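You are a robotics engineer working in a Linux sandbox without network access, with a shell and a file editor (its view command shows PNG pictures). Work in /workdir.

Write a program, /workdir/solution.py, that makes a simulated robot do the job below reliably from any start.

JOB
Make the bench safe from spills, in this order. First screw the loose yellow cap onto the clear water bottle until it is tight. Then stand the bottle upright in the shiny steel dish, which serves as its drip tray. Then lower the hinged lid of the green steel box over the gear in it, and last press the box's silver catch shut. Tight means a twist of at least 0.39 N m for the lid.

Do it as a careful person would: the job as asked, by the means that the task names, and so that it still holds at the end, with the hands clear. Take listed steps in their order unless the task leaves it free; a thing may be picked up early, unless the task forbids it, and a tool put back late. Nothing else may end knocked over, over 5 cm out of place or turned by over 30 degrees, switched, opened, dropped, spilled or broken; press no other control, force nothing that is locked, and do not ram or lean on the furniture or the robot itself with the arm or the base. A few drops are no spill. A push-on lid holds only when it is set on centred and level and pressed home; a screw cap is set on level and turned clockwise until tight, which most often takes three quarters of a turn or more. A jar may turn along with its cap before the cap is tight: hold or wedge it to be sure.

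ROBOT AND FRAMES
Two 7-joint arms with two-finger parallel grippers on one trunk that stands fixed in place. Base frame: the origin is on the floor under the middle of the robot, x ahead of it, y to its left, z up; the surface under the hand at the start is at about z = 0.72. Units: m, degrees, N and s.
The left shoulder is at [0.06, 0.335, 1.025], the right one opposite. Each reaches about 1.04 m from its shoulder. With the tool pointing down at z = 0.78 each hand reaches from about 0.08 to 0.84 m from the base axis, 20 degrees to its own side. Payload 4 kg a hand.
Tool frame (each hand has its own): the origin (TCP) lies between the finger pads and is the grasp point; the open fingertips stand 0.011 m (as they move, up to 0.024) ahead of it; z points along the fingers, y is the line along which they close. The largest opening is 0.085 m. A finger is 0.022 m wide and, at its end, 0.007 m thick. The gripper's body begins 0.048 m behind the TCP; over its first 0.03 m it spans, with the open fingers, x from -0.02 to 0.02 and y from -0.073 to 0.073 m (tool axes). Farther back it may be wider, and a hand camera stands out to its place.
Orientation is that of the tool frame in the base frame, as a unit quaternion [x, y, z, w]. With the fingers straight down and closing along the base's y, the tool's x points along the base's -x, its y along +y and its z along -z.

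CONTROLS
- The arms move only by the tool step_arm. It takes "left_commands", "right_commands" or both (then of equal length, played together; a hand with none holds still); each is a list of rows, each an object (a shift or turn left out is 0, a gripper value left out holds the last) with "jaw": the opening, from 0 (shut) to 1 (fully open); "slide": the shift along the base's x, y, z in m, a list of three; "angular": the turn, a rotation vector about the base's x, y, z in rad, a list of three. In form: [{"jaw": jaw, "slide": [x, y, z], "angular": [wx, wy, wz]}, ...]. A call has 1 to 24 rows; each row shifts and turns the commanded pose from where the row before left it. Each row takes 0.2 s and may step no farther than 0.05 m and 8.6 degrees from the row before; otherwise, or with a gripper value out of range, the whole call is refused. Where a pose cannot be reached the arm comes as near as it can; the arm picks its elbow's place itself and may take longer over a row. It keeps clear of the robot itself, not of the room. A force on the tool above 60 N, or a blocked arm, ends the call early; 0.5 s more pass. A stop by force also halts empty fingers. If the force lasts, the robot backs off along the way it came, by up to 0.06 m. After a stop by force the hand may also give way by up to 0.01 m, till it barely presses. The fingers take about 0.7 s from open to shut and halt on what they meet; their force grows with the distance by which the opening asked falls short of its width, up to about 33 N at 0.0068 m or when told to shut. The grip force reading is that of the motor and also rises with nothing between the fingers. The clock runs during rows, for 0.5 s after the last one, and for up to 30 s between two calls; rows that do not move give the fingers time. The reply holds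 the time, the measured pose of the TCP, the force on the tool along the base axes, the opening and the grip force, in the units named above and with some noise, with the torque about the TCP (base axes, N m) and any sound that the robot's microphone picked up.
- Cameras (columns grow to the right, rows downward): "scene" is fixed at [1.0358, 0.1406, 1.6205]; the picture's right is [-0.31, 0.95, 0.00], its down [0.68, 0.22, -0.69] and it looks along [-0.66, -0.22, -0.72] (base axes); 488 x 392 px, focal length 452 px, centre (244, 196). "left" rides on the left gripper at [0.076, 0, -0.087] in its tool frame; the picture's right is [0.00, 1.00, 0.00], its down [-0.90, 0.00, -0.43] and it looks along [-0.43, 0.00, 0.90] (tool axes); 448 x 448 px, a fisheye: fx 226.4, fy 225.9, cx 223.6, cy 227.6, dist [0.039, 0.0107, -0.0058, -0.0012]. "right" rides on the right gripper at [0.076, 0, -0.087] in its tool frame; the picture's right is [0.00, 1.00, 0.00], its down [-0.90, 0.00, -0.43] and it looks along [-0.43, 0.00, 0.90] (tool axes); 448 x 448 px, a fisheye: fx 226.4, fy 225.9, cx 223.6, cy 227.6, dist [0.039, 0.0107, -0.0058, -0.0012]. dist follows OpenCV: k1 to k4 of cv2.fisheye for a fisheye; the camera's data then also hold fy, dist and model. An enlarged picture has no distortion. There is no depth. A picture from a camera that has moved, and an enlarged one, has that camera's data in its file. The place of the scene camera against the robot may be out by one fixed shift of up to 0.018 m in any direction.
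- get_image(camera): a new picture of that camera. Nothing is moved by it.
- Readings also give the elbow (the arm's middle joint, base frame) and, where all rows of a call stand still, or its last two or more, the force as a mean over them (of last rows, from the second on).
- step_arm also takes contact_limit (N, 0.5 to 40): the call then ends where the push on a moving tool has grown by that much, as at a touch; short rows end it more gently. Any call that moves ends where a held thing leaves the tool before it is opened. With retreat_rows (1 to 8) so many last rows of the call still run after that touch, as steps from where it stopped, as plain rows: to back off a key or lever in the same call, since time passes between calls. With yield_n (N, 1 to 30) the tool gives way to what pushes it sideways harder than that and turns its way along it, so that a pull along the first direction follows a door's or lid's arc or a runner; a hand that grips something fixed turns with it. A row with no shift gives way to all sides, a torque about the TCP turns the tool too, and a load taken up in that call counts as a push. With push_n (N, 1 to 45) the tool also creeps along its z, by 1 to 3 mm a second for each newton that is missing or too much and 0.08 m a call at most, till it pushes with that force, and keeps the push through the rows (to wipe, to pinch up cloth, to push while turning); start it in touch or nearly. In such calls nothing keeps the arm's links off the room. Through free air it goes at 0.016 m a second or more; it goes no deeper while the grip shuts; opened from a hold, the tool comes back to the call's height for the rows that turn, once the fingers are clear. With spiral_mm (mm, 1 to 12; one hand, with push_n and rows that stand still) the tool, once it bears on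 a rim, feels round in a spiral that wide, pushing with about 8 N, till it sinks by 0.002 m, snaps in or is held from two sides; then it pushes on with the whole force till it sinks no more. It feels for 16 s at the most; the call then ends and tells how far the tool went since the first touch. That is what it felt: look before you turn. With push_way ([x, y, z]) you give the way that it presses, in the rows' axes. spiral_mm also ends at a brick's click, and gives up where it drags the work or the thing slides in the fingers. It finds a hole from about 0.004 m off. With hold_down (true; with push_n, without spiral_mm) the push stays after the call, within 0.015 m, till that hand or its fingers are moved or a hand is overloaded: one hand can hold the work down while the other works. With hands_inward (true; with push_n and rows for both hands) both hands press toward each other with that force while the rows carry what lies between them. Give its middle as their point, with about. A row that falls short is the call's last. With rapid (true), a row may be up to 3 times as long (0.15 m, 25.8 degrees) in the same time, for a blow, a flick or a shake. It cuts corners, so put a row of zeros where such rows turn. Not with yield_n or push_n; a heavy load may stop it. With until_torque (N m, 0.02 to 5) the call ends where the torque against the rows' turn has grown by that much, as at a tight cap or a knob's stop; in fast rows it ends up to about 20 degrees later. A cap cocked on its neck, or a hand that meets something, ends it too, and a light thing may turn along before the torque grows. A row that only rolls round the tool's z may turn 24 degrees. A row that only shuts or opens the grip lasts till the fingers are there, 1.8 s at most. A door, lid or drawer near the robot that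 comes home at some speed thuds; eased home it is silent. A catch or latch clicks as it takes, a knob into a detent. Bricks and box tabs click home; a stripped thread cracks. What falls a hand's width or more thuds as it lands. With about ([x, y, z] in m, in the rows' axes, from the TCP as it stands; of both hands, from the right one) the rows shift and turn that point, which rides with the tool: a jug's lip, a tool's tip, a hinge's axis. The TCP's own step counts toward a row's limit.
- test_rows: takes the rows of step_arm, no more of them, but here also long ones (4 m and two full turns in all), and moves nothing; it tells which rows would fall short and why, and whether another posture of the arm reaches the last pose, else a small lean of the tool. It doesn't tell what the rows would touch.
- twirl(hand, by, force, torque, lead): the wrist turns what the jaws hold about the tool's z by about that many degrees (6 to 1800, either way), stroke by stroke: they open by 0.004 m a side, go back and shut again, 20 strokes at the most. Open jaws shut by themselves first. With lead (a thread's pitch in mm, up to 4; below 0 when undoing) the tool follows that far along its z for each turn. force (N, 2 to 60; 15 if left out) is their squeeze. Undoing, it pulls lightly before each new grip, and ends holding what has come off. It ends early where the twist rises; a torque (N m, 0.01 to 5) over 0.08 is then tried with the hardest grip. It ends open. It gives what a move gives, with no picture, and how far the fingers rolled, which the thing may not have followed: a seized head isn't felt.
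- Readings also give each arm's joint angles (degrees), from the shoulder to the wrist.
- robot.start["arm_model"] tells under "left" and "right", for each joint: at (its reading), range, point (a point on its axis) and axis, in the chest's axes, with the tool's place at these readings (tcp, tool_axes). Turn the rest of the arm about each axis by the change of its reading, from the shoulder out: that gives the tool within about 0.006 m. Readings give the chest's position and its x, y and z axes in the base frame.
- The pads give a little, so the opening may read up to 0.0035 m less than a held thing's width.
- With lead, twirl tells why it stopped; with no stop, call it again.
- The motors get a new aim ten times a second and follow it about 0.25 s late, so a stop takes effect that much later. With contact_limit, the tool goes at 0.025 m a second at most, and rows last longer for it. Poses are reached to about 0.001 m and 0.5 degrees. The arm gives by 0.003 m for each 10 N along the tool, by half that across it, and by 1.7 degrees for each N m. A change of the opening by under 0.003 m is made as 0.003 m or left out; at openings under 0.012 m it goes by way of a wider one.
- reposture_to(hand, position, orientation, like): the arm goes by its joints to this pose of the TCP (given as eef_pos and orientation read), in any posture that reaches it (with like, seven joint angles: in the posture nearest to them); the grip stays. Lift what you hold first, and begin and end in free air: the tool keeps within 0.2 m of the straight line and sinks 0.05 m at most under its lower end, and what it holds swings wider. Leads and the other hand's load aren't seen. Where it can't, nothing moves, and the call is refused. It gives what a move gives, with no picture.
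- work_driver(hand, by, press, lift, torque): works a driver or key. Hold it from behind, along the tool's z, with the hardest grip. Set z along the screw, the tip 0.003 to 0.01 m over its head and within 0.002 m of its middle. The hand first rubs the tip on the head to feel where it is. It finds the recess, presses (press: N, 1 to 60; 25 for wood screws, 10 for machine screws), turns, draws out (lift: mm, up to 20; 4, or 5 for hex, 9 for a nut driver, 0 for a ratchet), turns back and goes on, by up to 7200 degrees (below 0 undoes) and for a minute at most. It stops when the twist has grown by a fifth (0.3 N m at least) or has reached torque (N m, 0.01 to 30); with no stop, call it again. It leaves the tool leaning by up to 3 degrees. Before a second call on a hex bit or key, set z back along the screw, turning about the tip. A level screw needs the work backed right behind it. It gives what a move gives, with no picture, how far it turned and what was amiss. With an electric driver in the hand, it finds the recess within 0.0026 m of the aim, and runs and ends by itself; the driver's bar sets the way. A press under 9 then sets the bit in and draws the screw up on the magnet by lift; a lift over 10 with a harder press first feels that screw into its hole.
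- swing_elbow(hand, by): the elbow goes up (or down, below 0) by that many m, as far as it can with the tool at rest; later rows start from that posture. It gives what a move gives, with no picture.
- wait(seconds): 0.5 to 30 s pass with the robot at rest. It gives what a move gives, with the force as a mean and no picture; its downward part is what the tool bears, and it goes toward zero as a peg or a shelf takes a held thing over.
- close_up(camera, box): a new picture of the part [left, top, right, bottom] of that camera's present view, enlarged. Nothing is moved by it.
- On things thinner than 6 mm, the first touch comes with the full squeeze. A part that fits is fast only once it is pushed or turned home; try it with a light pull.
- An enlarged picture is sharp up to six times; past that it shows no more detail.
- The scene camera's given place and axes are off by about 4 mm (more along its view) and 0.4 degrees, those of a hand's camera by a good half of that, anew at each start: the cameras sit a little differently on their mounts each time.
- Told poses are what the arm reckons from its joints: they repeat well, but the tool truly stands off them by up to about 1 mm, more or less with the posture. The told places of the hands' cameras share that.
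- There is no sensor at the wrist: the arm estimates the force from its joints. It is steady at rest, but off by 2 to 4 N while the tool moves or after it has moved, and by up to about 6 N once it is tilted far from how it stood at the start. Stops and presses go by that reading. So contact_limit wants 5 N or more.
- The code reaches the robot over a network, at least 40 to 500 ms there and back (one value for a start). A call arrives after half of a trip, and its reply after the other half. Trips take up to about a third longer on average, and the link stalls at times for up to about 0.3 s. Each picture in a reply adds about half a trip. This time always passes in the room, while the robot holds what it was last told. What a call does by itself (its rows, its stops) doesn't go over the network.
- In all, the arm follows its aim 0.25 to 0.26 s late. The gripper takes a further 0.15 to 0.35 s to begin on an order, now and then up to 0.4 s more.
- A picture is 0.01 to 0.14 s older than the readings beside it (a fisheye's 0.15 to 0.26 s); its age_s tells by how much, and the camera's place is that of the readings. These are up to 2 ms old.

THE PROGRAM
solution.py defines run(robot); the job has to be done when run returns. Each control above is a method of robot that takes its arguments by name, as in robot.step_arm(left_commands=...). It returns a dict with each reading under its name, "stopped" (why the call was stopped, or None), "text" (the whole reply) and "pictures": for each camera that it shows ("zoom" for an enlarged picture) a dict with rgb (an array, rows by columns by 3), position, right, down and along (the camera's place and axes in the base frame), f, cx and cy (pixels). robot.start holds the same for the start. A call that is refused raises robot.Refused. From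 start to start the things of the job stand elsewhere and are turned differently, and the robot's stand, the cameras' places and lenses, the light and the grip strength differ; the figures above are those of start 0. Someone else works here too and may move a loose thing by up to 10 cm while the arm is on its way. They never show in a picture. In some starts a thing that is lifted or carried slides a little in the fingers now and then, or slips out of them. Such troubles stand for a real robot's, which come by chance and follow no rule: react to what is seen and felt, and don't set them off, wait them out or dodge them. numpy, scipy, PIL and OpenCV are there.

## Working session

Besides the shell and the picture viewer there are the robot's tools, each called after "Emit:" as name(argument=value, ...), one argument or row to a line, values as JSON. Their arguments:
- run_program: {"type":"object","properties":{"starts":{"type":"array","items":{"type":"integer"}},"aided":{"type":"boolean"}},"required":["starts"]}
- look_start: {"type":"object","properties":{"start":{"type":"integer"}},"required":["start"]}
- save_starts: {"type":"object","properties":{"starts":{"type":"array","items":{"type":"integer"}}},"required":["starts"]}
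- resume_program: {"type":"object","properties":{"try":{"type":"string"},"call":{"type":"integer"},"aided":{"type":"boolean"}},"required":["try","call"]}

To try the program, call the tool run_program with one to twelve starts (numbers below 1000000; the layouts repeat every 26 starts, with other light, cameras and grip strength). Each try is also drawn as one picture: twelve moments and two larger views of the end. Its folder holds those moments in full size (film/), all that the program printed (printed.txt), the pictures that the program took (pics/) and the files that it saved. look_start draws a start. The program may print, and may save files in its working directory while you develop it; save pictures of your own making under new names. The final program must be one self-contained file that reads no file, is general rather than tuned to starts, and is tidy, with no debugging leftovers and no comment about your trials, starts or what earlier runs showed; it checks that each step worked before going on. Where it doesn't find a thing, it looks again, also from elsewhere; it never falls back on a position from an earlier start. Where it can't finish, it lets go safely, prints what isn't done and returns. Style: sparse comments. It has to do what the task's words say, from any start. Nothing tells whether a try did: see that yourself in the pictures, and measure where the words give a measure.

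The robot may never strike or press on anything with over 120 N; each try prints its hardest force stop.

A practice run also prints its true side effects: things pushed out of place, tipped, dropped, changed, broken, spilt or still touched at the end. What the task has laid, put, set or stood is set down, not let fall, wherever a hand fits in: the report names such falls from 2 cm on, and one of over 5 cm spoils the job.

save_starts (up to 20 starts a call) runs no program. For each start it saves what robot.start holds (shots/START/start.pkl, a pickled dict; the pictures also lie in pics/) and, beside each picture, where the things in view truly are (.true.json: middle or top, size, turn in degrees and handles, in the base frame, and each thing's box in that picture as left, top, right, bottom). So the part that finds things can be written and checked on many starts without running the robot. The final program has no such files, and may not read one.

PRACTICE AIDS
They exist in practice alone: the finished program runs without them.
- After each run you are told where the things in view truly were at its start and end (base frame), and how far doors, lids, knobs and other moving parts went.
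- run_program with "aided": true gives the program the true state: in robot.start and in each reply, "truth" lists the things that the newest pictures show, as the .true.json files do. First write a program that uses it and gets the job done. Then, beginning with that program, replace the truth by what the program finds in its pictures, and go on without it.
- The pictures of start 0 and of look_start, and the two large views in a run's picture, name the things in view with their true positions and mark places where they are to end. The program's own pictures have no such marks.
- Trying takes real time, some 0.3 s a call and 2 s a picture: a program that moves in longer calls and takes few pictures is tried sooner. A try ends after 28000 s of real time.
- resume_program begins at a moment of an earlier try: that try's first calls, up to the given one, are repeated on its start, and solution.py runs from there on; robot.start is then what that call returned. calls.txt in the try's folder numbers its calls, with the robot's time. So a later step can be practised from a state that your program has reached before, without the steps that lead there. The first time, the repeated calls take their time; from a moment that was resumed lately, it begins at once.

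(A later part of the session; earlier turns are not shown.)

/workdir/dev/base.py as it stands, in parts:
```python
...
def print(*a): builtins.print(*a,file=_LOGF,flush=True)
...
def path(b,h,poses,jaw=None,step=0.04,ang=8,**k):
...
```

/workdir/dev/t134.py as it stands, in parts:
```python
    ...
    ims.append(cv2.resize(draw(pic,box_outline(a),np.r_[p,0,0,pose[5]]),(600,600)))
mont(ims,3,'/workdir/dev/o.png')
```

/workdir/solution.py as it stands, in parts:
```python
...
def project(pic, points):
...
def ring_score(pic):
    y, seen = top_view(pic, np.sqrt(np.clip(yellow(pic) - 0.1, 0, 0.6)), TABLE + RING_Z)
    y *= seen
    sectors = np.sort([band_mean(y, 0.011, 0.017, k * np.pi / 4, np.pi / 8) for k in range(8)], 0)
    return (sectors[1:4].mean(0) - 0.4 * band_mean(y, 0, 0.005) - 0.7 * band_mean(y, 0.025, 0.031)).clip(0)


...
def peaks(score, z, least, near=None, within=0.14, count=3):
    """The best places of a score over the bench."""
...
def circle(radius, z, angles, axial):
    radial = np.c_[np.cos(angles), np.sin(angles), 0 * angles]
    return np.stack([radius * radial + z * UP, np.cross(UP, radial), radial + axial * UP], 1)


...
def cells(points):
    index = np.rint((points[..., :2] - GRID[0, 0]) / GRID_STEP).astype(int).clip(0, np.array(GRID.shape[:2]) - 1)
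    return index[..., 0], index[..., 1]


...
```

Emit:
run_program(
  starts=[152,153,154,155,156,157,158,159,160,161,162,163],
  aided=false,
)

```text
start 152: the program ran to its end; ended at 320 s after 181 calls; force stops 0; side effects: none; picture: runs/043_start152/film.png
truly, at the start (base frame, m): water bottle middle [0.808, -0.067, 0.826], turned 70.0 degrees; steel parts dish middle [0.504, -0.289, 0.741], turned 156.0 degrees; battery box lid middle [0.646, 0.251, 0.87], turned to 105.0 degrees (shut 0.0, open 105.0); battery box catch middle [0.453, 0.246, 0.799], turned to 90.0 degrees (shut 0.0, open 90.0); lid middle [0.52, 0.0, 0.726], turned -90.0 degrees; dual charger current roller middle [0.552, 0.262, 0.754], turned to -0.0 degrees (shut 0.0, open 360.0); green steel battery box middle [0.534, 0.25, 0.757], turned -90.0 degrees; black dual charger middle [0.538, 0.3, 0.739], turned -90.0 degrees; power bank middle [0.542, 0.19, 0.731], turned -90.0 degrees
truly, at the end (base frame, m): water bottle middle [0.502, -0.286, 0.84], turned 106.0 degrees; steel parts dish middle [0.504, -0.289, 0.741], turned 156.0 degrees; battery box lid middle [0.538, 0.251, 0.792], turned to -0.0 degrees (shut 0.0, open 105.0); battery box catch middle [0.457, 0.25, 0.799], turned to 1.2 degrees (shut 0.0, open 90.0); lid middle [0.502, -0.286, 0.944], turned 15.0 degrees; green steel battery box middle [0.534, 0.25, 0.757], turned -90.0 degrees; kitchen scale middle [0.48, -0.6, 0.729], turned -90.0 degrees; blue flight battery middle [0.701, 0.228, 0.733], turned 3.0 degrees; hex key middle [0.7, -0.48, 0.722], turned 0.0 degrees; sponge middle [0.685, 0.35, 0.736]; green flight battery middle [0.701, 0.162, 0.733], turned -2.0 degrees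; mug middle [0.685, 0.46, 0.767], turned 30.0 degrees; orange flight battery middle [0.701, 0.098, 0.733], turned 1.0 degrees; pliers middle [0.667, -0.632, 0.728], turned -85.0 degrees; cross screwdriver middle [0.755, -0.58, 0.735], turned -92.0 degrees
truly, parts that move: battery box lid turns from 0 (shut) to 105 (open) degrees: 105 at the start, -0 to 105 on the way, -0 at the end; battery box catch turns from 0 (shut) to 90 (open) degrees: 90 at the start, 1.2 to 90 on the way, 1.2 at the end; dual charger current roller turns from 0 (shut) to 360 (open) degrees: -0 at the start, -0 to -0 on the way, -0 at the end; battery checker socket slides from 0 (shut) to 0 (open) mm: -0 at the start, -0 to -0 on the way, -0 at the end; dual charger power inlet slides from 0 (shut) to 0 (open) mm: -0 at the start, -0 to -0 on the way, -0 at the end; dual charger store key slides from 0 (shut) to 2 (open) mm: -0 at the start, -0 to -0 on the way, -0 at the end; dual charger start key slides from 0 (shut) to 2 (open) mm: -0 at the start, -0 to -0 on the way, -0 at the end; dual charger right socket slides from 0 (shut) to 0 (open) mm: -0 at the start, -0 to -0 on the way, -0 at the end
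Done: the bottle is capped and in its dish, the box is shut and latched.

start 153: the program ran to its end; ended at 330 s after 186 calls; force stops 0; side effects: none; picture: runs/043_start153/film.png
truly, at the start (base frame, m): water bottle middle [0.831, -0.192, 0.826], turned 166.0 degrees; steel parts dish middle [0.564, -0.25, 0.741], turned 60.0 degrees; battery box lid middle [0.646, 0.251, 0.87], turned to 105.0 degrees (shut 0.0, open 105.0); battery box catch middle [0.453, 0.246, 0.799], turned to 90.0 degrees (shut 0.0, open 90.0); kitchen scale tare button middle [0.394, -0.655, 0.739], slid to -0.0 (shut 0.0, open 0.002); kitchen scale middle [0.48, -0.6, 0.729], turned -90.0 degrees; dual charger current roller middle [0.552, 0.262, 0.754], turned to -0.0 degrees (shut 0.0, open 360.0); green steel battery box middle [0.534, 0.25, 0.757], turned -90.0 degrees; black dual charger middle [0.538, 0.3, 0.739], turned -90.0 degrees; power bank middle [0.542, 0.19, 0.731], turned -90.0 degrees
truly, at the end (base frame, m): water bottle middle [0.566, -0.247, 0.84], turned -161.0 degrees; steel parts dish middle [0.564, -0.25, 0.741], turned 60.0 degrees; battery box lid middle [0.538, 0.251, 0.792], turned to -0.0 degrees (shut 0.0, open 105.0); battery box catch middle [0.457, 0.25, 0.799], turned to -0.0 degrees (shut 0.0, open 90.0); lid middle [0.566, -0.247, 0.944], turned 12.0 degrees; green steel battery box middle [0.534, 0.25, 0.757], turned -90.0 degrees; hex key middle [0.7, -0.48, 0.722], turned 0.0 degrees; blue flight battery middle [0.701, 0.228, 0.733], turned 3.0 degrees; sponge middle [0.685, 0.35, 0.736]; green flight battery middle [0.701, 0.162, 0.733], turned -2.0 degrees; kitchen scale middle [0.48, -0.6, 0.729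], turned -90.0 degrees; mug middle [0.685, 0.46, 0.767], turned 30.0 degrees; orange flight battery middle [0.701, 0.098, 0.733], turned 1.0 degrees; pliers middle [0.667, -0.632, 0.728], turned -85.0 degrees; cross screwdriver middle [0.755, -0.58, 0.735], turned -92.0 degrees; grey wash bowl middle [0.863, -0.385, 0.747], turned -90.0 degrees
truly, parts that move: battery box lid turns from 0 (shut) to 105 (open) degrees: 105 at the start, -0 to 105 on the way, -0 at the end; battery box catch turns from 0 (shut) to 90 (open) degrees: 90 at the start, -0 to 90 on the way, -0 at the end; kitchen scale tare button slides from 0 (shut) to 2 (open) mm: -0 at the start, -0 to -0 on the way, -0 at the end; dual charger current roller turns from 0 (shut) to 360 (open) degrees: -0 at the start, -0 to -0 on the way, -0 at the end; battery checker socket slides from 0 (shut) to 0 (open) mm: -0 at the start, -0 to -0 on the way, -0 at the end; dual charger store key slides from 0 (shut) to 2 (open) mm: -0 at the start, -0 to -0 on the way, -0 at the end; dual charger start key slides from 0 (shut) to 2 (open) mm: -0 at the start, -0 to -0 on the way, -0 at the end; dual charger right socket slides from 0 (shut) to 0 (open) mm: -0 at the start, -0 to -0 on the way, -0 at the end
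Done: the bottle is capped and in its dish, the box is shut and latched.

start 154: the program ran to its end; ended at 284 s after 183 calls; force stops 0; side effects: none; picture: runs/043_start154/film.png
truly, at the start (base frame, m): water bottle middle [0.532, -0.317, 0.826], turned -179.0 degrees; steel parts dish middle [0.698, -0.132, 0.741], turned 67.0 degrees; battery box lid middle [0.646, 0.251, 0.87], turned to 105.0 degrees (shut 0.0, open 105.0); battery box catch middle [0.453, 0.246, 0.799], turned to 90.0 degrees (shut 0.0, open 90.0); green steel battery box middle [0.534, 0.25, 0.757], turned -90.0 degrees; black dual charger middle [0.538, 0.3, 0.739], turned -90.0 degrees
truly, at the end (base frame, m): water bottle middle [0.7, -0.129, 0.84], turned 163.0 degrees; steel parts dish middle [0.698, -0.132, 0.741], turned 67.0 degrees; battery box lid middle [0.538, 0.251, 0.792], turned to -0.0 degrees (shut 0.0, open 105.0); battery box catch middle [0.457, 0.25, 0.799], turned to -0.0 degrees (shut 0.0, open 90.0); lid middle [0.7, -0.129, 0.944], turned -61.0 degrees; green steel battery box middle [0.534, 0.25, 0.757], turned -90.0 degrees; blue flight battery middle [0.701, 0.228, 0.733], turned 3.0 degrees; sponge middle [0.685, 0.35, 0.736]; purple flight battery middle [0.701, 0.032, 0.733], turned -4.0 degrees; green flight battery middle [0.701, 0.162, 0.733], turned -2.0 degrees; grey wash bowl middle [0.863, -0.385, 0.747], turned -90.0 degrees; mug middle [0.685, 0.46, 0.767], turned 30.0 degrees; orange flight battery middle [0.701, 0.098, 0.733], turned 1.0 degrees; red spare stub antenna middle [0.923, -0.155, 0.729], turned 169.0 degrees; purple battery lead middle [0.781, 0.033, 0.728]; hex key middle [0.7, -0.48,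 0.722], turned 0.0 degrees
truly, parts that move: battery box lid turns from 0 (shut) to 105 (open) degrees: 105 at the start, -0 to 105 on the way, -0 at the end; battery box catch turns from 0 (shut) to 90 (open) degrees: 90 at the start, -0 to 90 on the way, -0 at the end; dual charger current roller turns from 0 (shut) to 360 (open) degrees: -0 at the start, -0 to -0 on the way, -0 at the end; kitchen scale tare button slides from 0 (shut) to 2 (open) mm: -0 at the start, -0 to -0 on the way, -0 at the end; dual charger store key slides from 0 (shut) to 2 (open) mm: -0 at the start, -0 to -0 on the way, -0 at the end; dual charger start key slides from 0 (shut) to 2 (open) mm: -0 at the start, -0 to -0 on the way, -0 at the end; battery checker socket slides from 0 (shut) to 0 (open) mm: -0 at the start, -0 to -0 on the way, -0 at the end; power station switch turns from -18 (shut) to 18 (open) degrees: -18 at the start, -18 to -18 on the way, -18 at the end
Done: the bottle is capped and in its dish, the box is shut and latched.

start 155: the program ran to its end; ended at 304 s after 191 calls; force stops 0; side effects: none; picture: runs/043_start155/film.png
truly, at the start (base frame, m): water bottle middle [0.778, -0.158, 0.826], turned -57.0 degrees; steel parts dish middle [0.488, -0.434, 0.741], turned -156.0 degrees; battery box lid middle [0.596, 0.201, 0.87], turned to 105.0 degrees (shut 0.0, open 105.0); battery box catch middle [0.403, 0.196, 0.799], turned to 90.0 degrees (shut 0.0, open 90.0); kitchen scale tare button middle [0.344, -0.705, 0.739], slid to -0.0 (shut 0.0, open 0.002)
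truly, at the end (base frame, m): water bottle middle [0.492, -0.43, 0.84], turned -33.0 degrees; steel parts dish middle [0.488, -0.434, 0.741], turned -156.0 degrees; battery box lid middle [0.489, 0.201, 0.792], turned to -0.0 degrees (shut 0.0, open 105.0); battery box catch middle [0.407, 0.2, 0.799], turned to -0.0 degrees (shut 0.0, open 90.0); lid middle [0.492, -0.43, 0.944], turned -11.0 degrees; green steel battery box middle [0.484, 0.2, 0.757], turned -90.0 degrees; kitchen scale middle [0.43, -0.65, 0.729], turned -90.0 degrees; hex key middle [0.65, -0.53, 0.722], turned 0.0 degrees; blue flight battery middle [0.651, 0.178, 0.733], turned 3.0 degrees; sponge middle [0.635, 0.3, 0.736]; green flight battery middle [0.651, 0.112, 0.733], turned -2.0 degrees; cross screwdriver middle [0.705, -0.63, 0.735], turned -92.0 degrees; mug middle [0.635, 0.41, 0.767], turned 30.0 degrees; orange flight battery middle [0.651, 0.048, 0.733], turned 1.0 degrees; nut driver middle [0.75, -0.635, 0.735], turned -87.0 degrees
truly, parts that move: battery box lid turns from 0 (shut) to 105 (open) degrees: 105 at the start, -0 to 105 on the way, -0 at the end; battery box catch turns from 0 (shut) to 90 (open) degrees: 90 at the start, -0 to 90 on the way, -0 at the end; kitchen scale tare button slides from 0 (shut) to 2 (open) mm: -0 at the start, -0 to -0 on the way, -0 at the end; dual charger current roller turns from 0 (shut) to 360 (open) degrees: -0 at the start, -0 to -0 on the way, -0 at the end; dual charger start key slides from 0 (shut) to 2 (open) mm: -0 at the start, -0 to -0 on the way, -0 at the end; dual charger store key slides from 0 (shut) to 2 (open) mm: -0 at the start, -0 to -0 on the way, -0 at the end; battery checker socket slides from 0 (shut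) to 0 (open) mm: -0 at the start, -0 to -0 on the way, -0 at the end; dual charger right socket slides from 0 (shut) to 0 (open) mm: -0 at the start, -0 to -0 on the way, -0 at the end
Done: the bottle is capped and in its dish, the box is shut and latched.

start 156: the program ran to its end; ended at 255 s after 184 calls; force stops 0; side effects: none; picture: runs/043_start156/film.png
truly, at the start (base frame, m): water bottle middle [0.72, -0.247, 0.826], turned 32.0 degrees; steel parts dish middle [0.468, -0.406, 0.741], turned -169.0 degrees; battery box lid middle [0.596, 0.201, 0.87], turned to 105.0 degrees (shut 0.0, open 105.0); battery box catch middle [0.403, 0.196, 0.799], turned to 90.0 degrees (shut 0.0, open 90.0); green steel battery box middle [0.484, 0.2, 0.757], turned -90.0 degrees; black dual charger middle [0.488, 0.25, 0.739], turned -90.0 degrees; power bank middle [0.492, 0.14, 0.731], turned -90.0 degrees; lid middle [0.47, -0.05, 0.726], turned -90.0 degrees; blue flight battery middle [0.651, 0.178, 0.733], turned 3.0 degrees; green flight battery middle [0.651, 0.112, 0.733], turned -2.0 degrees; sponge middle [0.635, 0.3, 0.736]
truly, at the end (base frame, m): water bottle middle [0.467, -0.403, 0.84], turned 66.0 degrees; steel parts dish middle [0.468, -0.406, 0.741], turned -169.0 degrees; battery box lid middle [0.488, 0.202, 0.792], turned to -0.0 degrees (shut 0.0, open 105.0); battery box catch middle [0.407, 0.201, 0.799], turned to -0.0 degrees (shut 0.0, open 90.0); lid middle [0.467, -0.403, 0.944], turned -1.0 degrees; green steel battery box middle [0.484, 0.201, 0.757], turned -90.0 degrees; kitchen scale middle [0.43, -0.65, 0.729], turned -90.0 degrees; hex key middle [0.65, -0.53, 0.722], turned 0.0 degrees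; blue flight battery middle [0.651, 0.178, 0.733], turned 3.0 degrees; sponge middle [0.635, 0.3, 0.736]; green flight battery middle [0.651, 0.112, 0.733], turned -2.0 degrees; mug middle [0.635, 0.41, 0.767], turned 30.0 degrees; cross screwdriver middle [0.705, -0.63, 0.735], turned -92.0 degrees; orange flight battery middle [0.651, 0.048, 0.733], turned 1.0 degrees
truly, parts that move: battery box lid turns from 0 (shut) to 105 (open) degrees: 105 at the start, -0 to 105 on the way, -0 at the end; battery box catch turns from 0 (shut) to 90 (open) degrees: 90 at the start, -0 to 90 on the way, -0 at the end; dual charger current roller turns from 0 (shut) to 360 (open) degrees: -0 at the start, -0 to -0 on the way, -0 at the end; dual charger start key slides from 0 (shut) to 2 (open) mm: -0 at the start, -0 to -0 on the way, -0 at the end; dual charger store key slides from 0 (shut) to 2 (open) mm: -0 at the start, -0 to -0 on the way, -0 at the end; battery checker socket slides from 0 (shut) to 0 (open) mm: -0 at the start, -0 to -0 on the way, -0 at the end; dual charger right socket slides from 0 (shut) to 0 (open) mm: -0 at the start, -0 to -0 on the way, -0 at the end; kitchen scale tare button slides from 0 (shut) to 2 (open) mm: -0 at the start, -0 to -0 on the way, -0 at the end
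Done: the bottle is capped and in its dish, the box is shut and latched.

start 157: the program ran to its end; ended at 274 s after 191 calls; force stops 0; side effects: none; picture: runs/043_start157/film.png
truly, at the start (base frame, m): water bottle middle [0.669, -0.168, 0.826], turned 180.0 degrees; steel parts dish middle [0.59, -0.397, 0.741], turned 8.0 degrees; battery box lid middle [0.596, 0.201, 0.87], turned to 105.0 degrees (shut 0.0, open 105.0); battery box catch middle [0.403, 0.196, 0.799], turned to 90.0 degrees (shut 0.0, open 90.0); green steel battery box middle [0.484, 0.2, 0.757], turned -90.0 degrees; power bank middle [0.492, 0.14, 0.731], turned -90.0 degrees; black dual charger middle [0.488, 0.25, 0.739], turned -90.0 degrees; blue flight battery middle [0.651, 0.178, 0.733], turned 3.0 degrees; green flight battery middle [0.651, 0.112, 0.733], turned -2.0 degrees; lid middle [0.47, -0.05, 0.726], turned -90.0 degrees; orange flight battery middle [0.651, 0.048, 0.733], turned 1.0 degrees; sponge middle [0.635, 0.3, 0.736]
truly, at the end (base frame, m): water bottle middle [0.591, -0.397, 0.84], turned 175.0 degrees; steel parts dish middle [0.59, -0.397, 0.741], turned 8.0 degrees; battery box lid middle [0.489, 0.201, 0.792], turned to -0.0 degrees (shut 0.0, open 105.0); battery box catch middle [0.407, 0.2, 0.799], turned to -0.0 degrees (shut 0.0, open 90.0); lid middle [0.591, -0.397, 0.944], turned -29.0 degrees; green steel battery box middle [0.484, 0.2, 0.757], turned -90.0 degrees; hex key middle [0.65, -0.53, 0.722], turned 0.0 degrees; kitchen scale middle [0.43, -0.65, 0.729], turned -90.0 degrees; pliers middle [0.617, -0.682, 0.728], turned -85.0 degrees; cross screwdriver middle [0.705, -0.63, 0.735], turned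 -92.0 degrees; blue flight battery middle [0.651, 0.178, 0.733], turned 3.0 degrees; sponge middle [0.635, 0.3, 0.736]; green flight battery middle [0.651, 0.112, 0.733], turned -2.0 degrees; nut driver middle [0.75, -0.635, 0.735], turned -87.0 degrees; grey wash bowl middle [0.813, -0.435, 0.747], turned -90.0 degrees; mug middle [0.635, 0.41, 0.767], turned 30.0 degrees
truly, parts that move: battery box lid turns from 0 (shut) to 105 (open) degrees: 105 at the start, -0 to 105 on the way, -0 at the end; battery box catch turns from 0 (shut) to 90 (open) degrees: 90 at the start, -0 to 90 on the way, -0 at the end; dual charger current roller turns from 0 (shut) to 360 (open) degrees: -0 at the start, -0 to -0 on the way, -0 at the end; dual charger start key slides from 0 (shut) to 2 (open) mm: -0 at the start, -0 to -0 on the way, -0 at the end; dual charger store key slides from 0 (shut) to 2 (open) mm: -0 at the start, -0 to -0 on the way, -0 at the end; dual charger power inlet slides from 0 (shut) to 0 (open) mm: -0 at the start, -0 to -0 on the way, -0 at the end; battery checker socket slides from 0 (shut) to 0 (open) mm: -0 at the start, -0 to -0 on the way, -0 at the end; dual charger right socket slides from 0 (shut) to 0 (open) mm: -0 at the start, -0 to -0 on the way, -0 at the end
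Done: the bottle is capped and in its dish, the box is shut and latched.

start 158: the program ran to its end; ended at 307 s after 180 calls; force stops 0; side effects: none; picture: runs/043_start158/film.png
truly, at the start (base frame, m): water bottle middle [0.726, -0.188, 0.826], turned 59.0 degrees; steel parts dish middle [0.499, -0.224, 0.741], turned -4.0 degrees; battery box lid middle [0.596, 0.301, 0.87], turned to 105.0 degrees (shut 0.0, open 105.0); battery box catch middle [0.403, 0.296, 0.799], turned to 90.0 degrees (shut 0.0, open 90.0); dual charger current roller middle [0.502, 0.312, 0.754], turned to -0.0 degrees (shut 0.0, open 360.0); kitchen scale middle [0.43, -0.55, 0.729], turned -90.0 degrees; green steel battery box middle [0.484, 0.3, 0.757], turned -90.0 degrees; power bank middle [0.492, 0.24, 0.731], turned -90.0 degrees; kitchen scale tare button middle [0.344, -0.605, 0.739], slid to -0.0 (shut 0.0, open 0.002); black dual charger middle [0.488, 0.35, 0.739], turned -90.0 degrees; pliers middle [0.617, -0.582, 0.728], turned -85.0 degrees; lid middle [0.47, 0.05, 0.726], turned -90.0 degrees; green flight battery middle [0.651, 0.212, 0.733], turned -2.0 degrees
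truly, at the end (base frame, m): water bottle middle [0.5, -0.224, 0.84], turned 108.0 degrees; steel parts dish middle [0.499, -0.224, 0.741], turned -4.0 degrees; battery box lid middle [0.489, 0.301, 0.792], turned to -0.0 degrees (shut 0.0, open 105.0); battery box catch middle [0.408, 0.3, 0.799], turned to 0.7 degrees (shut 0.0, open 90.0); lid middle [0.5, -0.224, 0.944], turned -23.0 degrees; green steel battery box middle [0.485, 0.3, 0.757], turned -90.0 degrees; hex key middle [0.65, -0.43, 0.722], turned 0.0 degrees; blue flight battery middle [0.651, 0.278, 0.733], turned 3.0 degrees; kitchen scale middle [0.43, -0.55, 0.729], turned -90.0 degrees; sponge middle [0.635, 0.4, 0.736]; green flight battery middle [0.651, 0.212, 0.733], turned -2.0 degrees; mug middle [0.635, 0.51, 0.767], turned 30.0 degrees; pliers middle [0.617, -0.582, 0.728], turned -85.0 degrees; cross screwdriver middle [0.705, -0.53, 0.735], turned -92.0 degrees; orange flight battery middle [0.651, 0.148, 0.733], turned 1.0 degrees; grey wash bowl middle [0.813, -0.335, 0.747], turned -90.0 degrees
truly, parts that move: battery box lid turns from 0 (shut) to 105 (open) degrees: 105 at the start, -0 to 105 on the way, -0 at the end; battery box catch turns from 0 (shut) to 90 (open) degrees: 90 at the start, 0.7 to 90 on the way, 0.7 at the end; dual charger current roller turns from 0 (shut) to 360 (open) degrees: -0 at the start, -0 to -0 on the way, -0 at the end; kitchen scale tare button slides from 0 (shut) to 2 (open) mm: -0 at the start, -0 to -0 on the way, -0 at the end; dual charger start key slides from 0 (shut) to 2 (open) mm: -0 at the start, -0 to -0 on the way, -0 at the end; dual charger store key slides from 0 (shut) to 2 (open) mm: -0 at the start, -0 to -0 on the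 way, -0 at the end; battery checker socket slides from 0 (shut) to 0 (open) mm: -0 at the start, -0 to -0 on the way, -0 at the end; power station switch turns from -18 (shut) to 18 (open) degrees: -18 at the start, -18 to -18 on the way, -18 at the end
Done: the bottle is capped and in its dish, the box is shut and latched.

start 159: the program ran to its end; ended at 245 s after 176 calls; force stops 0; side effects: none; picture: runs/043_start159/film.png
truly, at the start (base frame, m): water bottle middle [0.456, -0.281, 0.826], turned 84.0 degrees; steel parts dish middle [0.601, -0.328, 0.741], turned -101.0 degrees; battery box lid middle [0.596, 0.251, 0.87], turned to 105.0 degrees (shut 0.0, open 105.0); battery box catch middle [0.403, 0.246, 0.799], turned to 90.0 degrees (shut 0.0, open 90.0); lid middle [0.47, 0.0, 0.726], turned -90.0 degrees; purple flight battery middle [0.651, 0.032, 0.733], turned -4.0 degrees
truly, at the end (base frame, m): water bottle middle [0.603, -0.325, 0.84], turned 51.0 degrees; steel parts dish middle [0.601, -0.328, 0.741], turned -101.0 degrees; battery box lid middle [0.488, 0.251, 0.792], turned to -0.0 degrees (shut 0.0, open 105.0); battery box catch middle [0.407, 0.25, 0.799], turned to 0.0 degrees (shut 0.0, open 90.0); lid middle [0.603, -0.325, 0.944], turned -52.0 degrees; green steel battery box middle [0.484, 0.25, 0.757], turned -90.0 degrees; hex key middle [0.65, -0.48, 0.722], turned 0.0 degrees; cross screwdriver middle [0.705, -0.58, 0.735], turned -92.0 degrees; pliers middle [0.617, -0.632, 0.728], turned -85.0 degrees; kitchen scale middle [0.43, -0.6, 0.729], turned -90.0 degrees; blue flight battery middle [0.651, 0.228, 0.733], turned 3.0 degrees; grey wash bowl middle [0.813, -0.385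, 0.747], turned -90.0 degrees; sponge middle [0.635, 0.35, 0.736]; green flight battery middle [0.651, 0.162, 0.733], turned -2.0 degrees; nut driver middle [0.75, -0.585, 0.735], turned -87.0 degrees; mug middle [0.635, 0.46, 0.767], turned 30.0 degrees
truly, parts that move: battery box lid turns from 0 (shut) to 105 (open) degrees: 105 at the start, -0 to 105 on the way, -0 at the end; battery box catch turns from 0 (shut) to 90 (open) degrees: 90 at the start, -0 to 90 on the way, 0 at the end; dual charger current roller turns from 0 (shut) to 360 (open) degrees: -0 at the start, -0 to -0 on the way, -0 at the end; dual charger start key slides from 0 (shut) to 2 (open) mm: -0 at the start, -0 to -0 on the way, -0 at the end; dual charger store key slides from 0 (shut) to 2 (open) mm: -0 at the start, -0 to -0 on the way, -0 at the end; dual charger right socket slides from 0 (shut) to 0 (open) mm: -0 at the start, -0 to -0 on the way, -0 at the end; dual charger left socket slides from 0 (shut) to 0 (open) mm: -0 at the start, -0 to -0 on the way, -0 at the end; kitchen scale tare button slides from 0 (shut) to 2 (open) mm: -0 at the start, -0 to -0 on the way, -0 at the end
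Done: the bottle is capped and in its dish, the box is shut and latched.

start 160: the program ran to its end; ended at 373 s after 287 calls; force stops 0; side effects: none; picture: runs/043_start160/film.png
truly, at the start (base frame, m): water bottle middle [0.408, -0.063, 0.826], turned 135.0 degrees; steel parts dish middle [0.485, -0.232, 0.741], turned 141.0 degrees; battery box lid middle [0.546, 0.301, 0.87], turned to 105.0 degrees (shut 0.0, open 105.0); battery box catch middle [0.353, 0.296, 0.799], turned to 90.0 degrees (shut 0.0, open 90.0); lid middle [0.42, 0.05, 0.726], turned -90.0 degrees; black dual charger middle [0.438, 0.35, 0.739], turned -90.0 degrees; green steel battery box middle [0.434, 0.3, 0.757], turned -90.0 degrees; purple flight battery middle [0.601, 0.082, 0.733], turned -4.0 degrees
truly, at the end (base frame, m): water bottle middle [0.408, -0.063, 0.826], turned 135.0 degrees; steel parts dish middle [0.485, -0.232, 0.741], turned 141.0 degrees; battery box lid middle [0.546, 0.301, 0.87], turned to 105.0 degrees (shut 0.0, open 105.0); battery box catch middle [0.353, 0.296, 0.799], turned to 90.0 degrees (shut 0.0, open 90.0); grey wash bowl middle [0.763, -0.335, 0.747], turned -90.0 degrees; hex key middle [0.6, -0.43, 0.722], turned 0.0 degrees; cross screwdriver middle [0.655, -0.53, 0.735], turned -92.0 degrees; nut driver middle [0.7, -0.535, 0.735], turned -87.0 degrees; power bank middle [0.442, 0.24, 0.731], turned -90.0 degrees; lid middle [0.42, 0.05, 0.726], turned -90.0 degrees; green steel battery box middle [0.434, 0.3, 0.757], turned -90.0 degrees; orange right-hand propeller middle [0.899, -0.313, 0.728], turned -90.0 degrees; grey spares box middle [0.898, -0.349, 0.732], turned -90.0 degrees; orange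 left-hand propeller middle [0.892, -0.391, 0.728], turned -90.0 degrees
truly, parts that move: battery box lid turns from 0 (shut) to 105 (open) degrees: 105 at the start, 105 to 105 on the way, 105 at the end; battery box catch turns from 0 (shut) to 90 (open) degrees: 90 at the start, 90 to 90 on the way, 90 at the end; dual charger current roller turns from 0 (shut) to 360 (open) degrees: -0 at the start, -0 to -0 on the way, -0 at the end; dual charger start key slides from 0 (shut) to 2 (open) mm: -0 at the start, -0 to -0 on the way, -0 at the end; dual charger store key slides from 0 (shut) to 2 (open) mm: -0 at the start, -0 to -0 on the way, -0 at the end
Trying to screw the cap on: cannot find the bottle
Trying to screw the cap on: cannot find the bottle
Trying to screw the cap on: cannot find the bottle
Trying to screw the cap on: cannot find the bottle
Trying to screw the cap on: cannot find the bottle
Trying to screw the cap on: cannot find the bottle
Trying to screw the cap on: cannot find the bottle
Trying to screw the cap on: cannot find the bottle
Trying to screw the cap on: cannot find the bottle
Trying to screw the cap on: cannot find the bottle
Trying to screw the cap on: cannot find the bottle
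Trying to screw the cap on: cannot find the bottle
Not done: screw the cap on; stand the bottle in the dish; lower the box's lid; press the catch shut

start 161: the program ran to its end; ended at 259 s after 171 calls; force stops 0; side effects: none; picture: runs/043_start161/film.png
truly, at the start (base frame, m): water bottle middle [0.465, -0.222, 0.826], turned 19.0 degrees; steel parts dish middle [0.46, -0.386, 0.741], turned -141.0 degrees; battery box lid middle [0.546, 0.201, 0.87], turned to 105.0 degrees (shut 0.0, open 105.0); battery box catch middle [0.353, 0.196, 0.799], turned to 90.0 degrees (shut 0.0, open 90.0); lid middle [0.42, -0.05, 0.726], turned -90.0 degrees; purple flight battery middle [0.601, -0.018, 0.733], turned -4.0 degrees; orange flight battery middle [0.601, 0.048, 0.733], turned 1.0 degrees
truly, at the end (base frame, m): water bottle middle [0.462, -0.388, 0.84], turned 1.0 degrees; steel parts dish middle [0.46, -0.386, 0.741], turned -141.0 degrees; battery box lid middle [0.439, 0.201, 0.792], turned to -0.0 degrees (shut 0.0, open 105.0); battery box catch middle [0.357, 0.2, 0.799], turned to -0.0 degrees (shut 0.0, open 90.0); lid middle [0.462, -0.388, 0.944], turned -18.0 degrees; green steel battery box middle [0.434, 0.2, 0.757], turned -90.0 degrees; hex key middle [0.6, -0.53, 0.722], turned 0.0 degrees; kitchen scale middle [0.38, -0.65, 0.729], turned -90.0 degrees; pliers middle [0.567, -0.682, 0.728], turned -85.0 degrees; blue flight battery middle [0.601, 0.178, 0.733], turned 3.0 degrees; sponge middle [0.585, 0.3, 0.736]; green flight battery middle [0.601, 0.112, 0.733], turned -2.0 degrees; kitchen scale tare button middle [0.294, -0.705, 0.739], slid to -0.0 (shut 0.0, open 0.002); mug middle [0.585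, 0.41, 0.767], turned 30.0 degrees; orange flight battery middle [0.601, 0.048, 0.733], turned 1.0 degrees; grey wash bowl middle [0.763, -0.435, 0.747], turned -90.0 degrees
truly, parts that move: battery box lid turns from 0 (shut) to 105 (open) degrees: 105 at the start, -0 to 105 on the way, -0 at the end; battery box catch turns from 0 (shut) to 90 (open) degrees: 90 at the start, -0 to 90 on the way, -0 at the end; dual charger current roller turns from 0 (shut) to 360 (open) degrees: -0 at the start, -0 to -0 on the way, -0 at the end; dual charger start key slides from 0 (shut) to 2 (open) mm: -0 at the start, -0 to -0 on the way, -0 at the end; dual charger store key slides from 0 (shut) to 2 (open) mm: -0 at the start, -0 to -0 on the way, -0 at the end; dual charger right socket slides from 0 (shut) to 0 (open) mm: -0 at the start, -0 to -0 on the way, -0 at the end; dual charger left socket slides from 0 (shut) to 0 (open) mm: -0 at the start, -0 to -0 on the way, -0 at the end; kitchen scale tare button slides from 0 (shut) to 2 (open) mm: -0 at the start, -0 to -0 on the way, -0 at the end
Done: the bottle is capped and in its dish, the box is shut and latched.

start 162: the program ran to its end; ended at 280 s after 187 calls; force stops 0; side effects: none; picture: runs/043_start162/film.png
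truly, at the start (base frame, m): water bottle middle [0.751, -0.117, 0.826], turned 138.0 degrees; steel parts dish middle [0.57, -0.314, 0.741], turned -58.0 degrees; battery box lid middle [0.646, 0.251, 0.87], turned to 105.0 degrees (shut 0.0, open 105.0); battery box catch middle [0.453, 0.246, 0.799], turned to 90.0 degrees (shut 0.0, open 90.0); kitchen scale tare button middle [0.394, -0.655, 0.739], slid to -0.0 (shut 0.0, open 0.002); kitchen scale middle [0.48, -0.6, 0.729], turned -90.0 degrees; pliers middle [0.667, -0.632, 0.728], turned -85.0 degrees; dual charger current roller middle [0.552, 0.262, 0.754], turned to -0.0 degrees (shut 0.0, open 360.0); green steel battery box middle [0.534, 0.25, 0.757], turned -90.0 degrees; black dual charger middle [0.538, 0.3, 0.739], turned -90.0 degrees; hex key middle [0.7, -0.48, 0.722], turned 0.0 degrees
truly, at the end (base frame, m): water bottle middle [0.568, -0.316, 0.84], turned 150.0 degrees; steel parts dish middle [0.57, -0.314, 0.741], turned -58.0 degrees; battery box lid middle [0.54, 0.253, 0.792], turned to -0.0 degrees (shut 0.0, open 105.0); battery box catch middle [0.458, 0.253, 0.799], turned to -0.0 degrees (shut 0.0, open 90.0); lid middle [0.568, -0.316, 0.944], turned -2.0 degrees; green steel battery box middle [0.535, 0.252, 0.757], turned -91.0 degrees; kitchen scale middle [0.48, -0.6, 0.729], turned -90.0 degrees; hex key middle [0.7, -0.48, 0.722], turned 0.0 degrees; blue flight battery middle [0.701, 0.228, 0.733], turned 3.0 degrees; sponge middle [0.685, 0.35, 0.736]; green flight battery middle [0.701, 0.162, 0.733], turned -2.0 degrees; cross screwdriver middle [0.755, -0.58, 0.735], turned -92.0 degrees; mug middle [0.685, 0.46, 0.767], turned 30.0 degrees; orange flight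 battery middle [0.701, 0.098, 0.733], turned 1.0 degrees; grey wash bowl middle [0.863, -0.385, 0.747], turned -90.0 degrees; nut driver middle [0.8, -0.585, 0.735], turned -87.0 degrees
truly, parts that move: battery box lid turns from 0 (shut) to 105 (open) degrees: 105 at the start, -0 to 105 on the way, -0 at the end; battery box catch turns from 0 (shut) to 90 (open) degrees: 90 at the start, -0 to 90 on the way, -0 at the end; kitchen scale tare button slides from 0 (shut) to 2 (open) mm: -0 at the start, -0 to -0 on the way, -0 at the end; dual charger current roller turns from 0 (shut) to 360 (open) degrees: -0 at the start, -0 to -0 on the way, -0 at the end; battery checker socket slides from 0 (shut) to 0 (open) mm: -0 at the start, -0 to -0 on the way, -0 at the end; dual charger power inlet slides from 0 (shut) to 0 (open) mm: -0 at the start, -0 to -0 on the way, -0 at the end; dual charger store key slides from 0 (shut) to 2 (open) mm: -0 at the start, -0 to -0 on the way, -0 at the end; dual charger start key slides from 0 (shut) to 2 (open) mm: -0 at the start, -0 to -0 on the way, -0 at the end
Done: the bottle is capped and in its dish, the box is shut and latched.

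start 163: the program ran to its end; ended at 351 s after 179 calls; force stops 0; side effects: none; picture: runs/043_start163/film.png
truly, at the start (base frame, m): water bottle middle [0.557, -0.086, 0.826], turned -86.0 degrees; steel parts dish middle [0.429, -0.244, 0.741], turned -42.0 degrees; battery box lid middle [0.596, 0.251, 0.87], turned to 105.0 degrees (shut 0.0, open 105.0); battery box catch middle [0.403, 0.246, 0.799], turned to 90.0 degrees (shut 0.0, open 90.0); lid middle [0.47, 0.0, 0.726], turned -90.0 degrees; purple flight battery middle [0.651, 0.032, 0.733], turned -4.0 degrees
truly, at the end (base frame, m): water bottle middle [0.429, -0.24, 0.84], turned -61.0 degrees; steel parts dish middle [0.429, -0.244, 0.741], turned -42.0 degrees; battery box lid middle [0.489, 0.251, 0.792], turned to -0.0 degrees (shut 0.0, open 105.0); battery box catch middle [0.408, 0.25, 0.799], turned to -0.0 degrees (shut 0.0, open 90.0); lid middle [0.429, -0.24, 0.944], turned 10.0 degrees; green steel battery box middle [0.484, 0.25, 0.757], turned -90.0 degrees; blue flight battery middle [0.651, 0.228, 0.733], turned 3.0 degrees; sponge middle [0.635, 0.35, 0.736]; green flight battery middle [0.651, 0.162, 0.733], turned -2.0 degrees; mug middle [0.635, 0.46, 0.767], turned 30.0 degrees; orange flight battery middle [0.651, 0.098, 0.733], turned 1.0 degrees
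truly, parts that move: battery box lid turns from 0 (shut) to 105 (open) degrees: 105 at the start, -0 to 105 on the way, -0 at the end; battery box catch turns from 0 (shut) to 90 (open) degrees: 90 at the start, -0 to 90 on the way, -0 at the end; dual charger current roller turns from 0 (shut) to 360 (open) degrees: -0 at the start, -0 to -0 on the way, -0 at the end; dual charger start key slides from 0 (shut) to 2 (open) mm: -0 at the start, -0 to -0 on the way, -0 at the end; dual charger store key slides from 0 (shut) to 2 (open) mm: -0 at the start, -0 to -0 on the way, -0 at the end; kitchen scale tare button slides from 0 (shut) to 2 (open) mm: -0 at the start, -0 to -0 on the way, -0 at the end; power station switch turns from -18 (shut) to 18 (open) degrees: -18 at the start, -18 to -18 on the way, -18 at the end
Done: the bottle is capped and in its dish, the box is shut and latched.
```

```bash
cd /workdir && ls runs/043_start160/pics | head -50; head -30 runs/043_start160/calls.txt; cat mont.py; cat runs/043_start160/pics/$(ls runs/043_start160/pics | grep json | sed -n 5p) | head -c 900
```

```text
000_left.json
000_left.png
000_right.json
000_right.png
000_scene.json
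000_scene.png
005_left.json
005_left.png
006_zoom.json
006_zoom.png
008_right.json
008_right.png
009_zoom.json
009_zoom.png
012_left.json
012_left.png
016_right.json
016_right.png
018_right.json
018_right.png
021_right.json
021_right.png
022_zoom.json
022_zoom.png
024_left.json
024_left.png
027_left.json
027_left.png
033_left.json
033_left.png
034_zoom.json
034_zoom.png
036_right.json
036_right.png
037_zoom.json
037_zoom.png
040_left.json
040_left.png
043_right.json
043_right.png
044_zoom.json
044_zoom.png
047_right.json
047_right.png
049_right.json
049_right.png
050_zoom.json
050_zoom.png
053_left.json
053_left.png
1 4.9 s reposture_to
2 7.9 s reposture_to
3 8.7 s step_arm
4 8.9 s get_image
5 9.7 s close_up
6 10.8 s step_arm
7 11.0 s get_image
8 11.6 s close_up
9 14.3 s step_arm
10 14.4 s get_image
11 16.7 s step_arm
12 19.3 s step_arm
13 19.5 s get_image
14 22.4 s step_arm
15 22.5 s get_image
16 25.8 s step_arm
17 25.9 s get_image
18 26.5 s close_up
19 28.5 s step_arm
20 28.6 s get_image
21 31.7 s step_arm
22 31.9 s get_image
23 33.2 s step_arm
24 36.1 s reposture_to
25 37.8 s reposture_to
26 38.7 s step_arm
27 38.8 s get_image
28 39.5 s close_up
29 40.7 s step_arm
30 40.9 s get_image
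import sys,pickle,numpy as np,cv2
def mont(ims,cols,out):
    h=max(i.shape[0] for i in ims);w=max(i.shape[1] for i in ims)
    rows=(len(ims)+cols-1)//cols
    M=np.zeros((rows*h,cols*w,3),np.uint8)
    for k,i in enumerate(ims):
        M[k//cols*h:k//cols*h+i.shape[0],k%cols*w:k%cols*w+i.shape[1]]=i
    cv2.imwrite(out,M[...,::-1])
if __name__=='__main__':
    cam=sys.argv[1]; a,b=int(sys.argv[2]),int(sys.argv[3])
    ims=[]
    for s in range(a,b):
        im=pickle.load(open(f'shots/{s}/start.pkl','rb'))['pictures'][cam]['rgb'].copy()
        cv2.putText(im,str(s),(5,25),0,0.9,(255,0,0),2); ims.append(im)
    mont(ims,4,sys.argv[4])
{"position": [0.3922, 0.2338, 1.1915], "right": [-0.1801, 0.9836, -0.0032], "down": [0.8029, 0.1489, 0.5772], "along": [0.5682, 0.1015, -0.8166], "f": 730.3, "cx": 618.1, "cy": 799.7, "age_s": 0.22}
```

View /workdir/runs/043_start160/film.png

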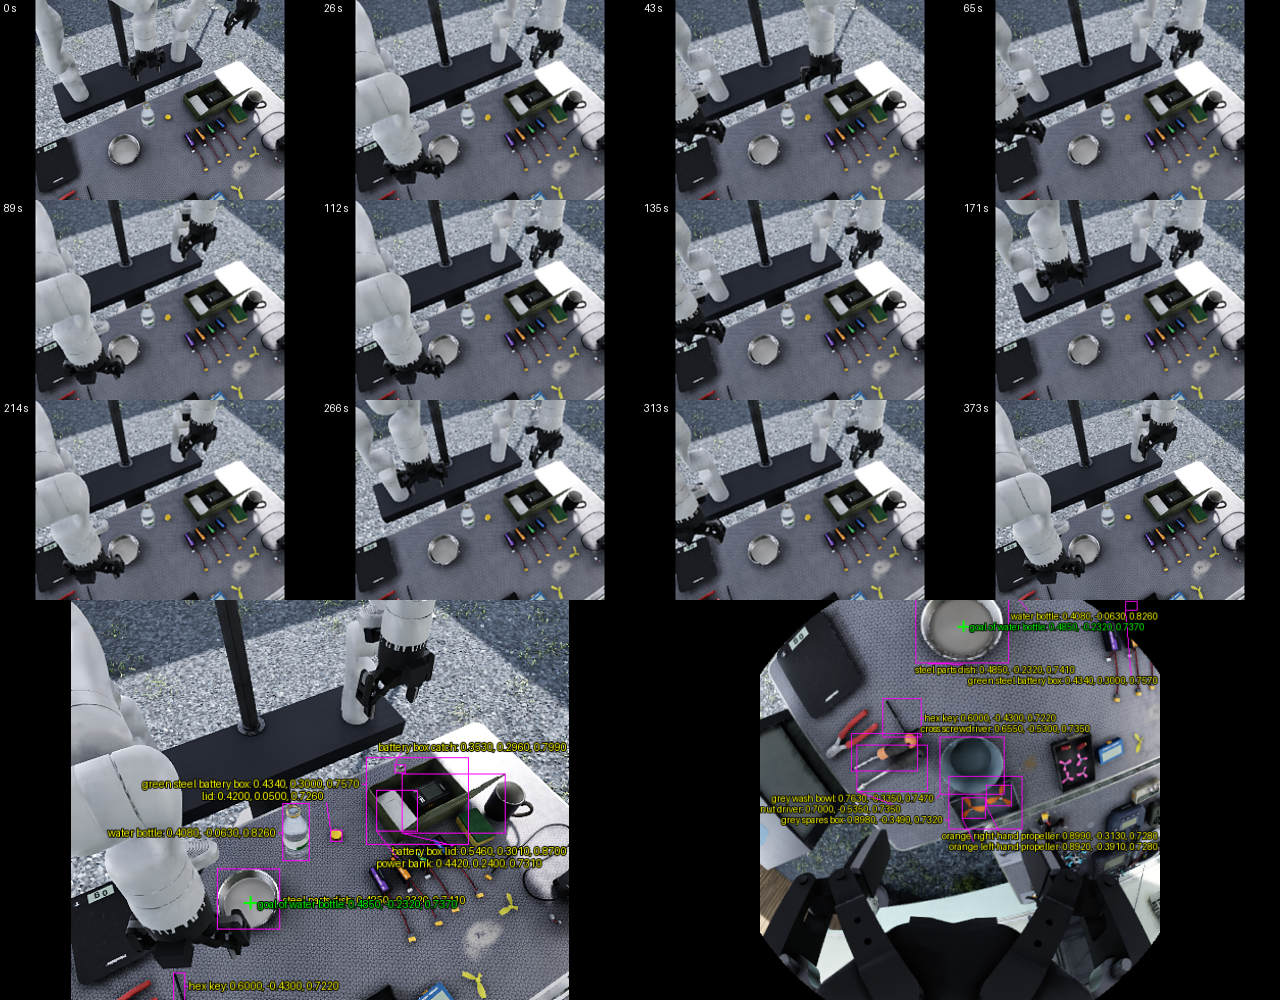

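```bash
cd /workdir && cat > dev/f160.py <<'EOF'
import sys,glob,json,pickle
sys.path.insert(0,'/workdir'); sys.path.insert(0,'/workdir/dev')
import numpy as np, cv2
import importlib.util
spec=importlib.util.spec_from_file_location('S','/workdir/solution.py'); S=importlib.util.module_from_spec(spec); spec.loader.exec_module(S)
def mont(ims,cols,out):
    h=max(i.shape[0] for i in ims);w=max(i.shape[1] for i in ims)
    rows=(len(ims)+cols-1)//cols
    M=np.zeros((rows*h,cols*w,3),np.uint8)
    for k,i in enumerate(ims):
        M[k//cols*h:k//cols*h+i.shape[0],k%cols*w:k%cols*w+i.shape[1]]=i
    cv2.imwrite(out,M[...,::-1])
def load(p):
    d=json.load(open(p[:-4]+'.json')); d={k:np.array(v) if isinstance(v,list) else v for k,v in d.items()}
    d['rgb']=cv2.imread(p)[...,::-1].copy(); return d
if __name__=='__main__':
    ring=np.array([0.408,-0.063,0.9195]); ims=[]; crops=[]
    for p in sorted(glob.glob('runs/043_start160/pics/*.png'))[3:15]:
        d=load(p); im=d['rgb'].copy(); uv=S.project(d,ring)
        if 'zoom' not in p:
            sc=S.ring_score(d); c=S.cells(ring); print(p[-14:],uv.round(),'score near %.3f'%sc[c[0]-5:c[0]+6,c[1]-5:c[1]+6].max(),'max %.3f'%sc.max(),S.peaks(sc,0.72,0.17))
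            cv2.circle(im,tuple(int(x) for x in uv),25,(255,0,0),1)
            crops.append(cv2.resize(cv2.getRectSubPix(d['rgb'],(64,64),tuple(float(x) for x in uv)),(320,320),interpolation=cv2.INTER_CUBIC))
        cv2.putText(im,p[-13:-4],(5,25),0,0.7,(255,0,0),2); ims.append(cv2.resize(im,(448,448)))
    mont(ims,4,'dev/o.png'); mont(crops,4,'dev/o2.png')
EOF
python3 dev/f160.py
```

```text
s/005_left.png [15. 94.] score near 0.060 max 0.098 []
/008_right.png [414.   8.] score near 0.000 max 0.173 [array([ 0.696, -0.358,  0.72 ])]
s/012_left.png [124. 108.] score near 0.048 max 0.069 []
/016_right.png [302.  -9.] score near 0.000 max 0.163 []
/018_right.png [312. 159.] score near 0.114 max 0.132 []
/021_right.png [338. -85.] score near 0.000 max 0.194 [array([ 0.75 , -0.332,  0.72 ])]
s/024_left.png [62. 26.] score near 0.000 max 0.167 []
s/027_left.png [ 92. 176.] score near 0.033 max 0.106 []
s/033_left.png [14. 95.] score near 0.072 max 0.098 []
```

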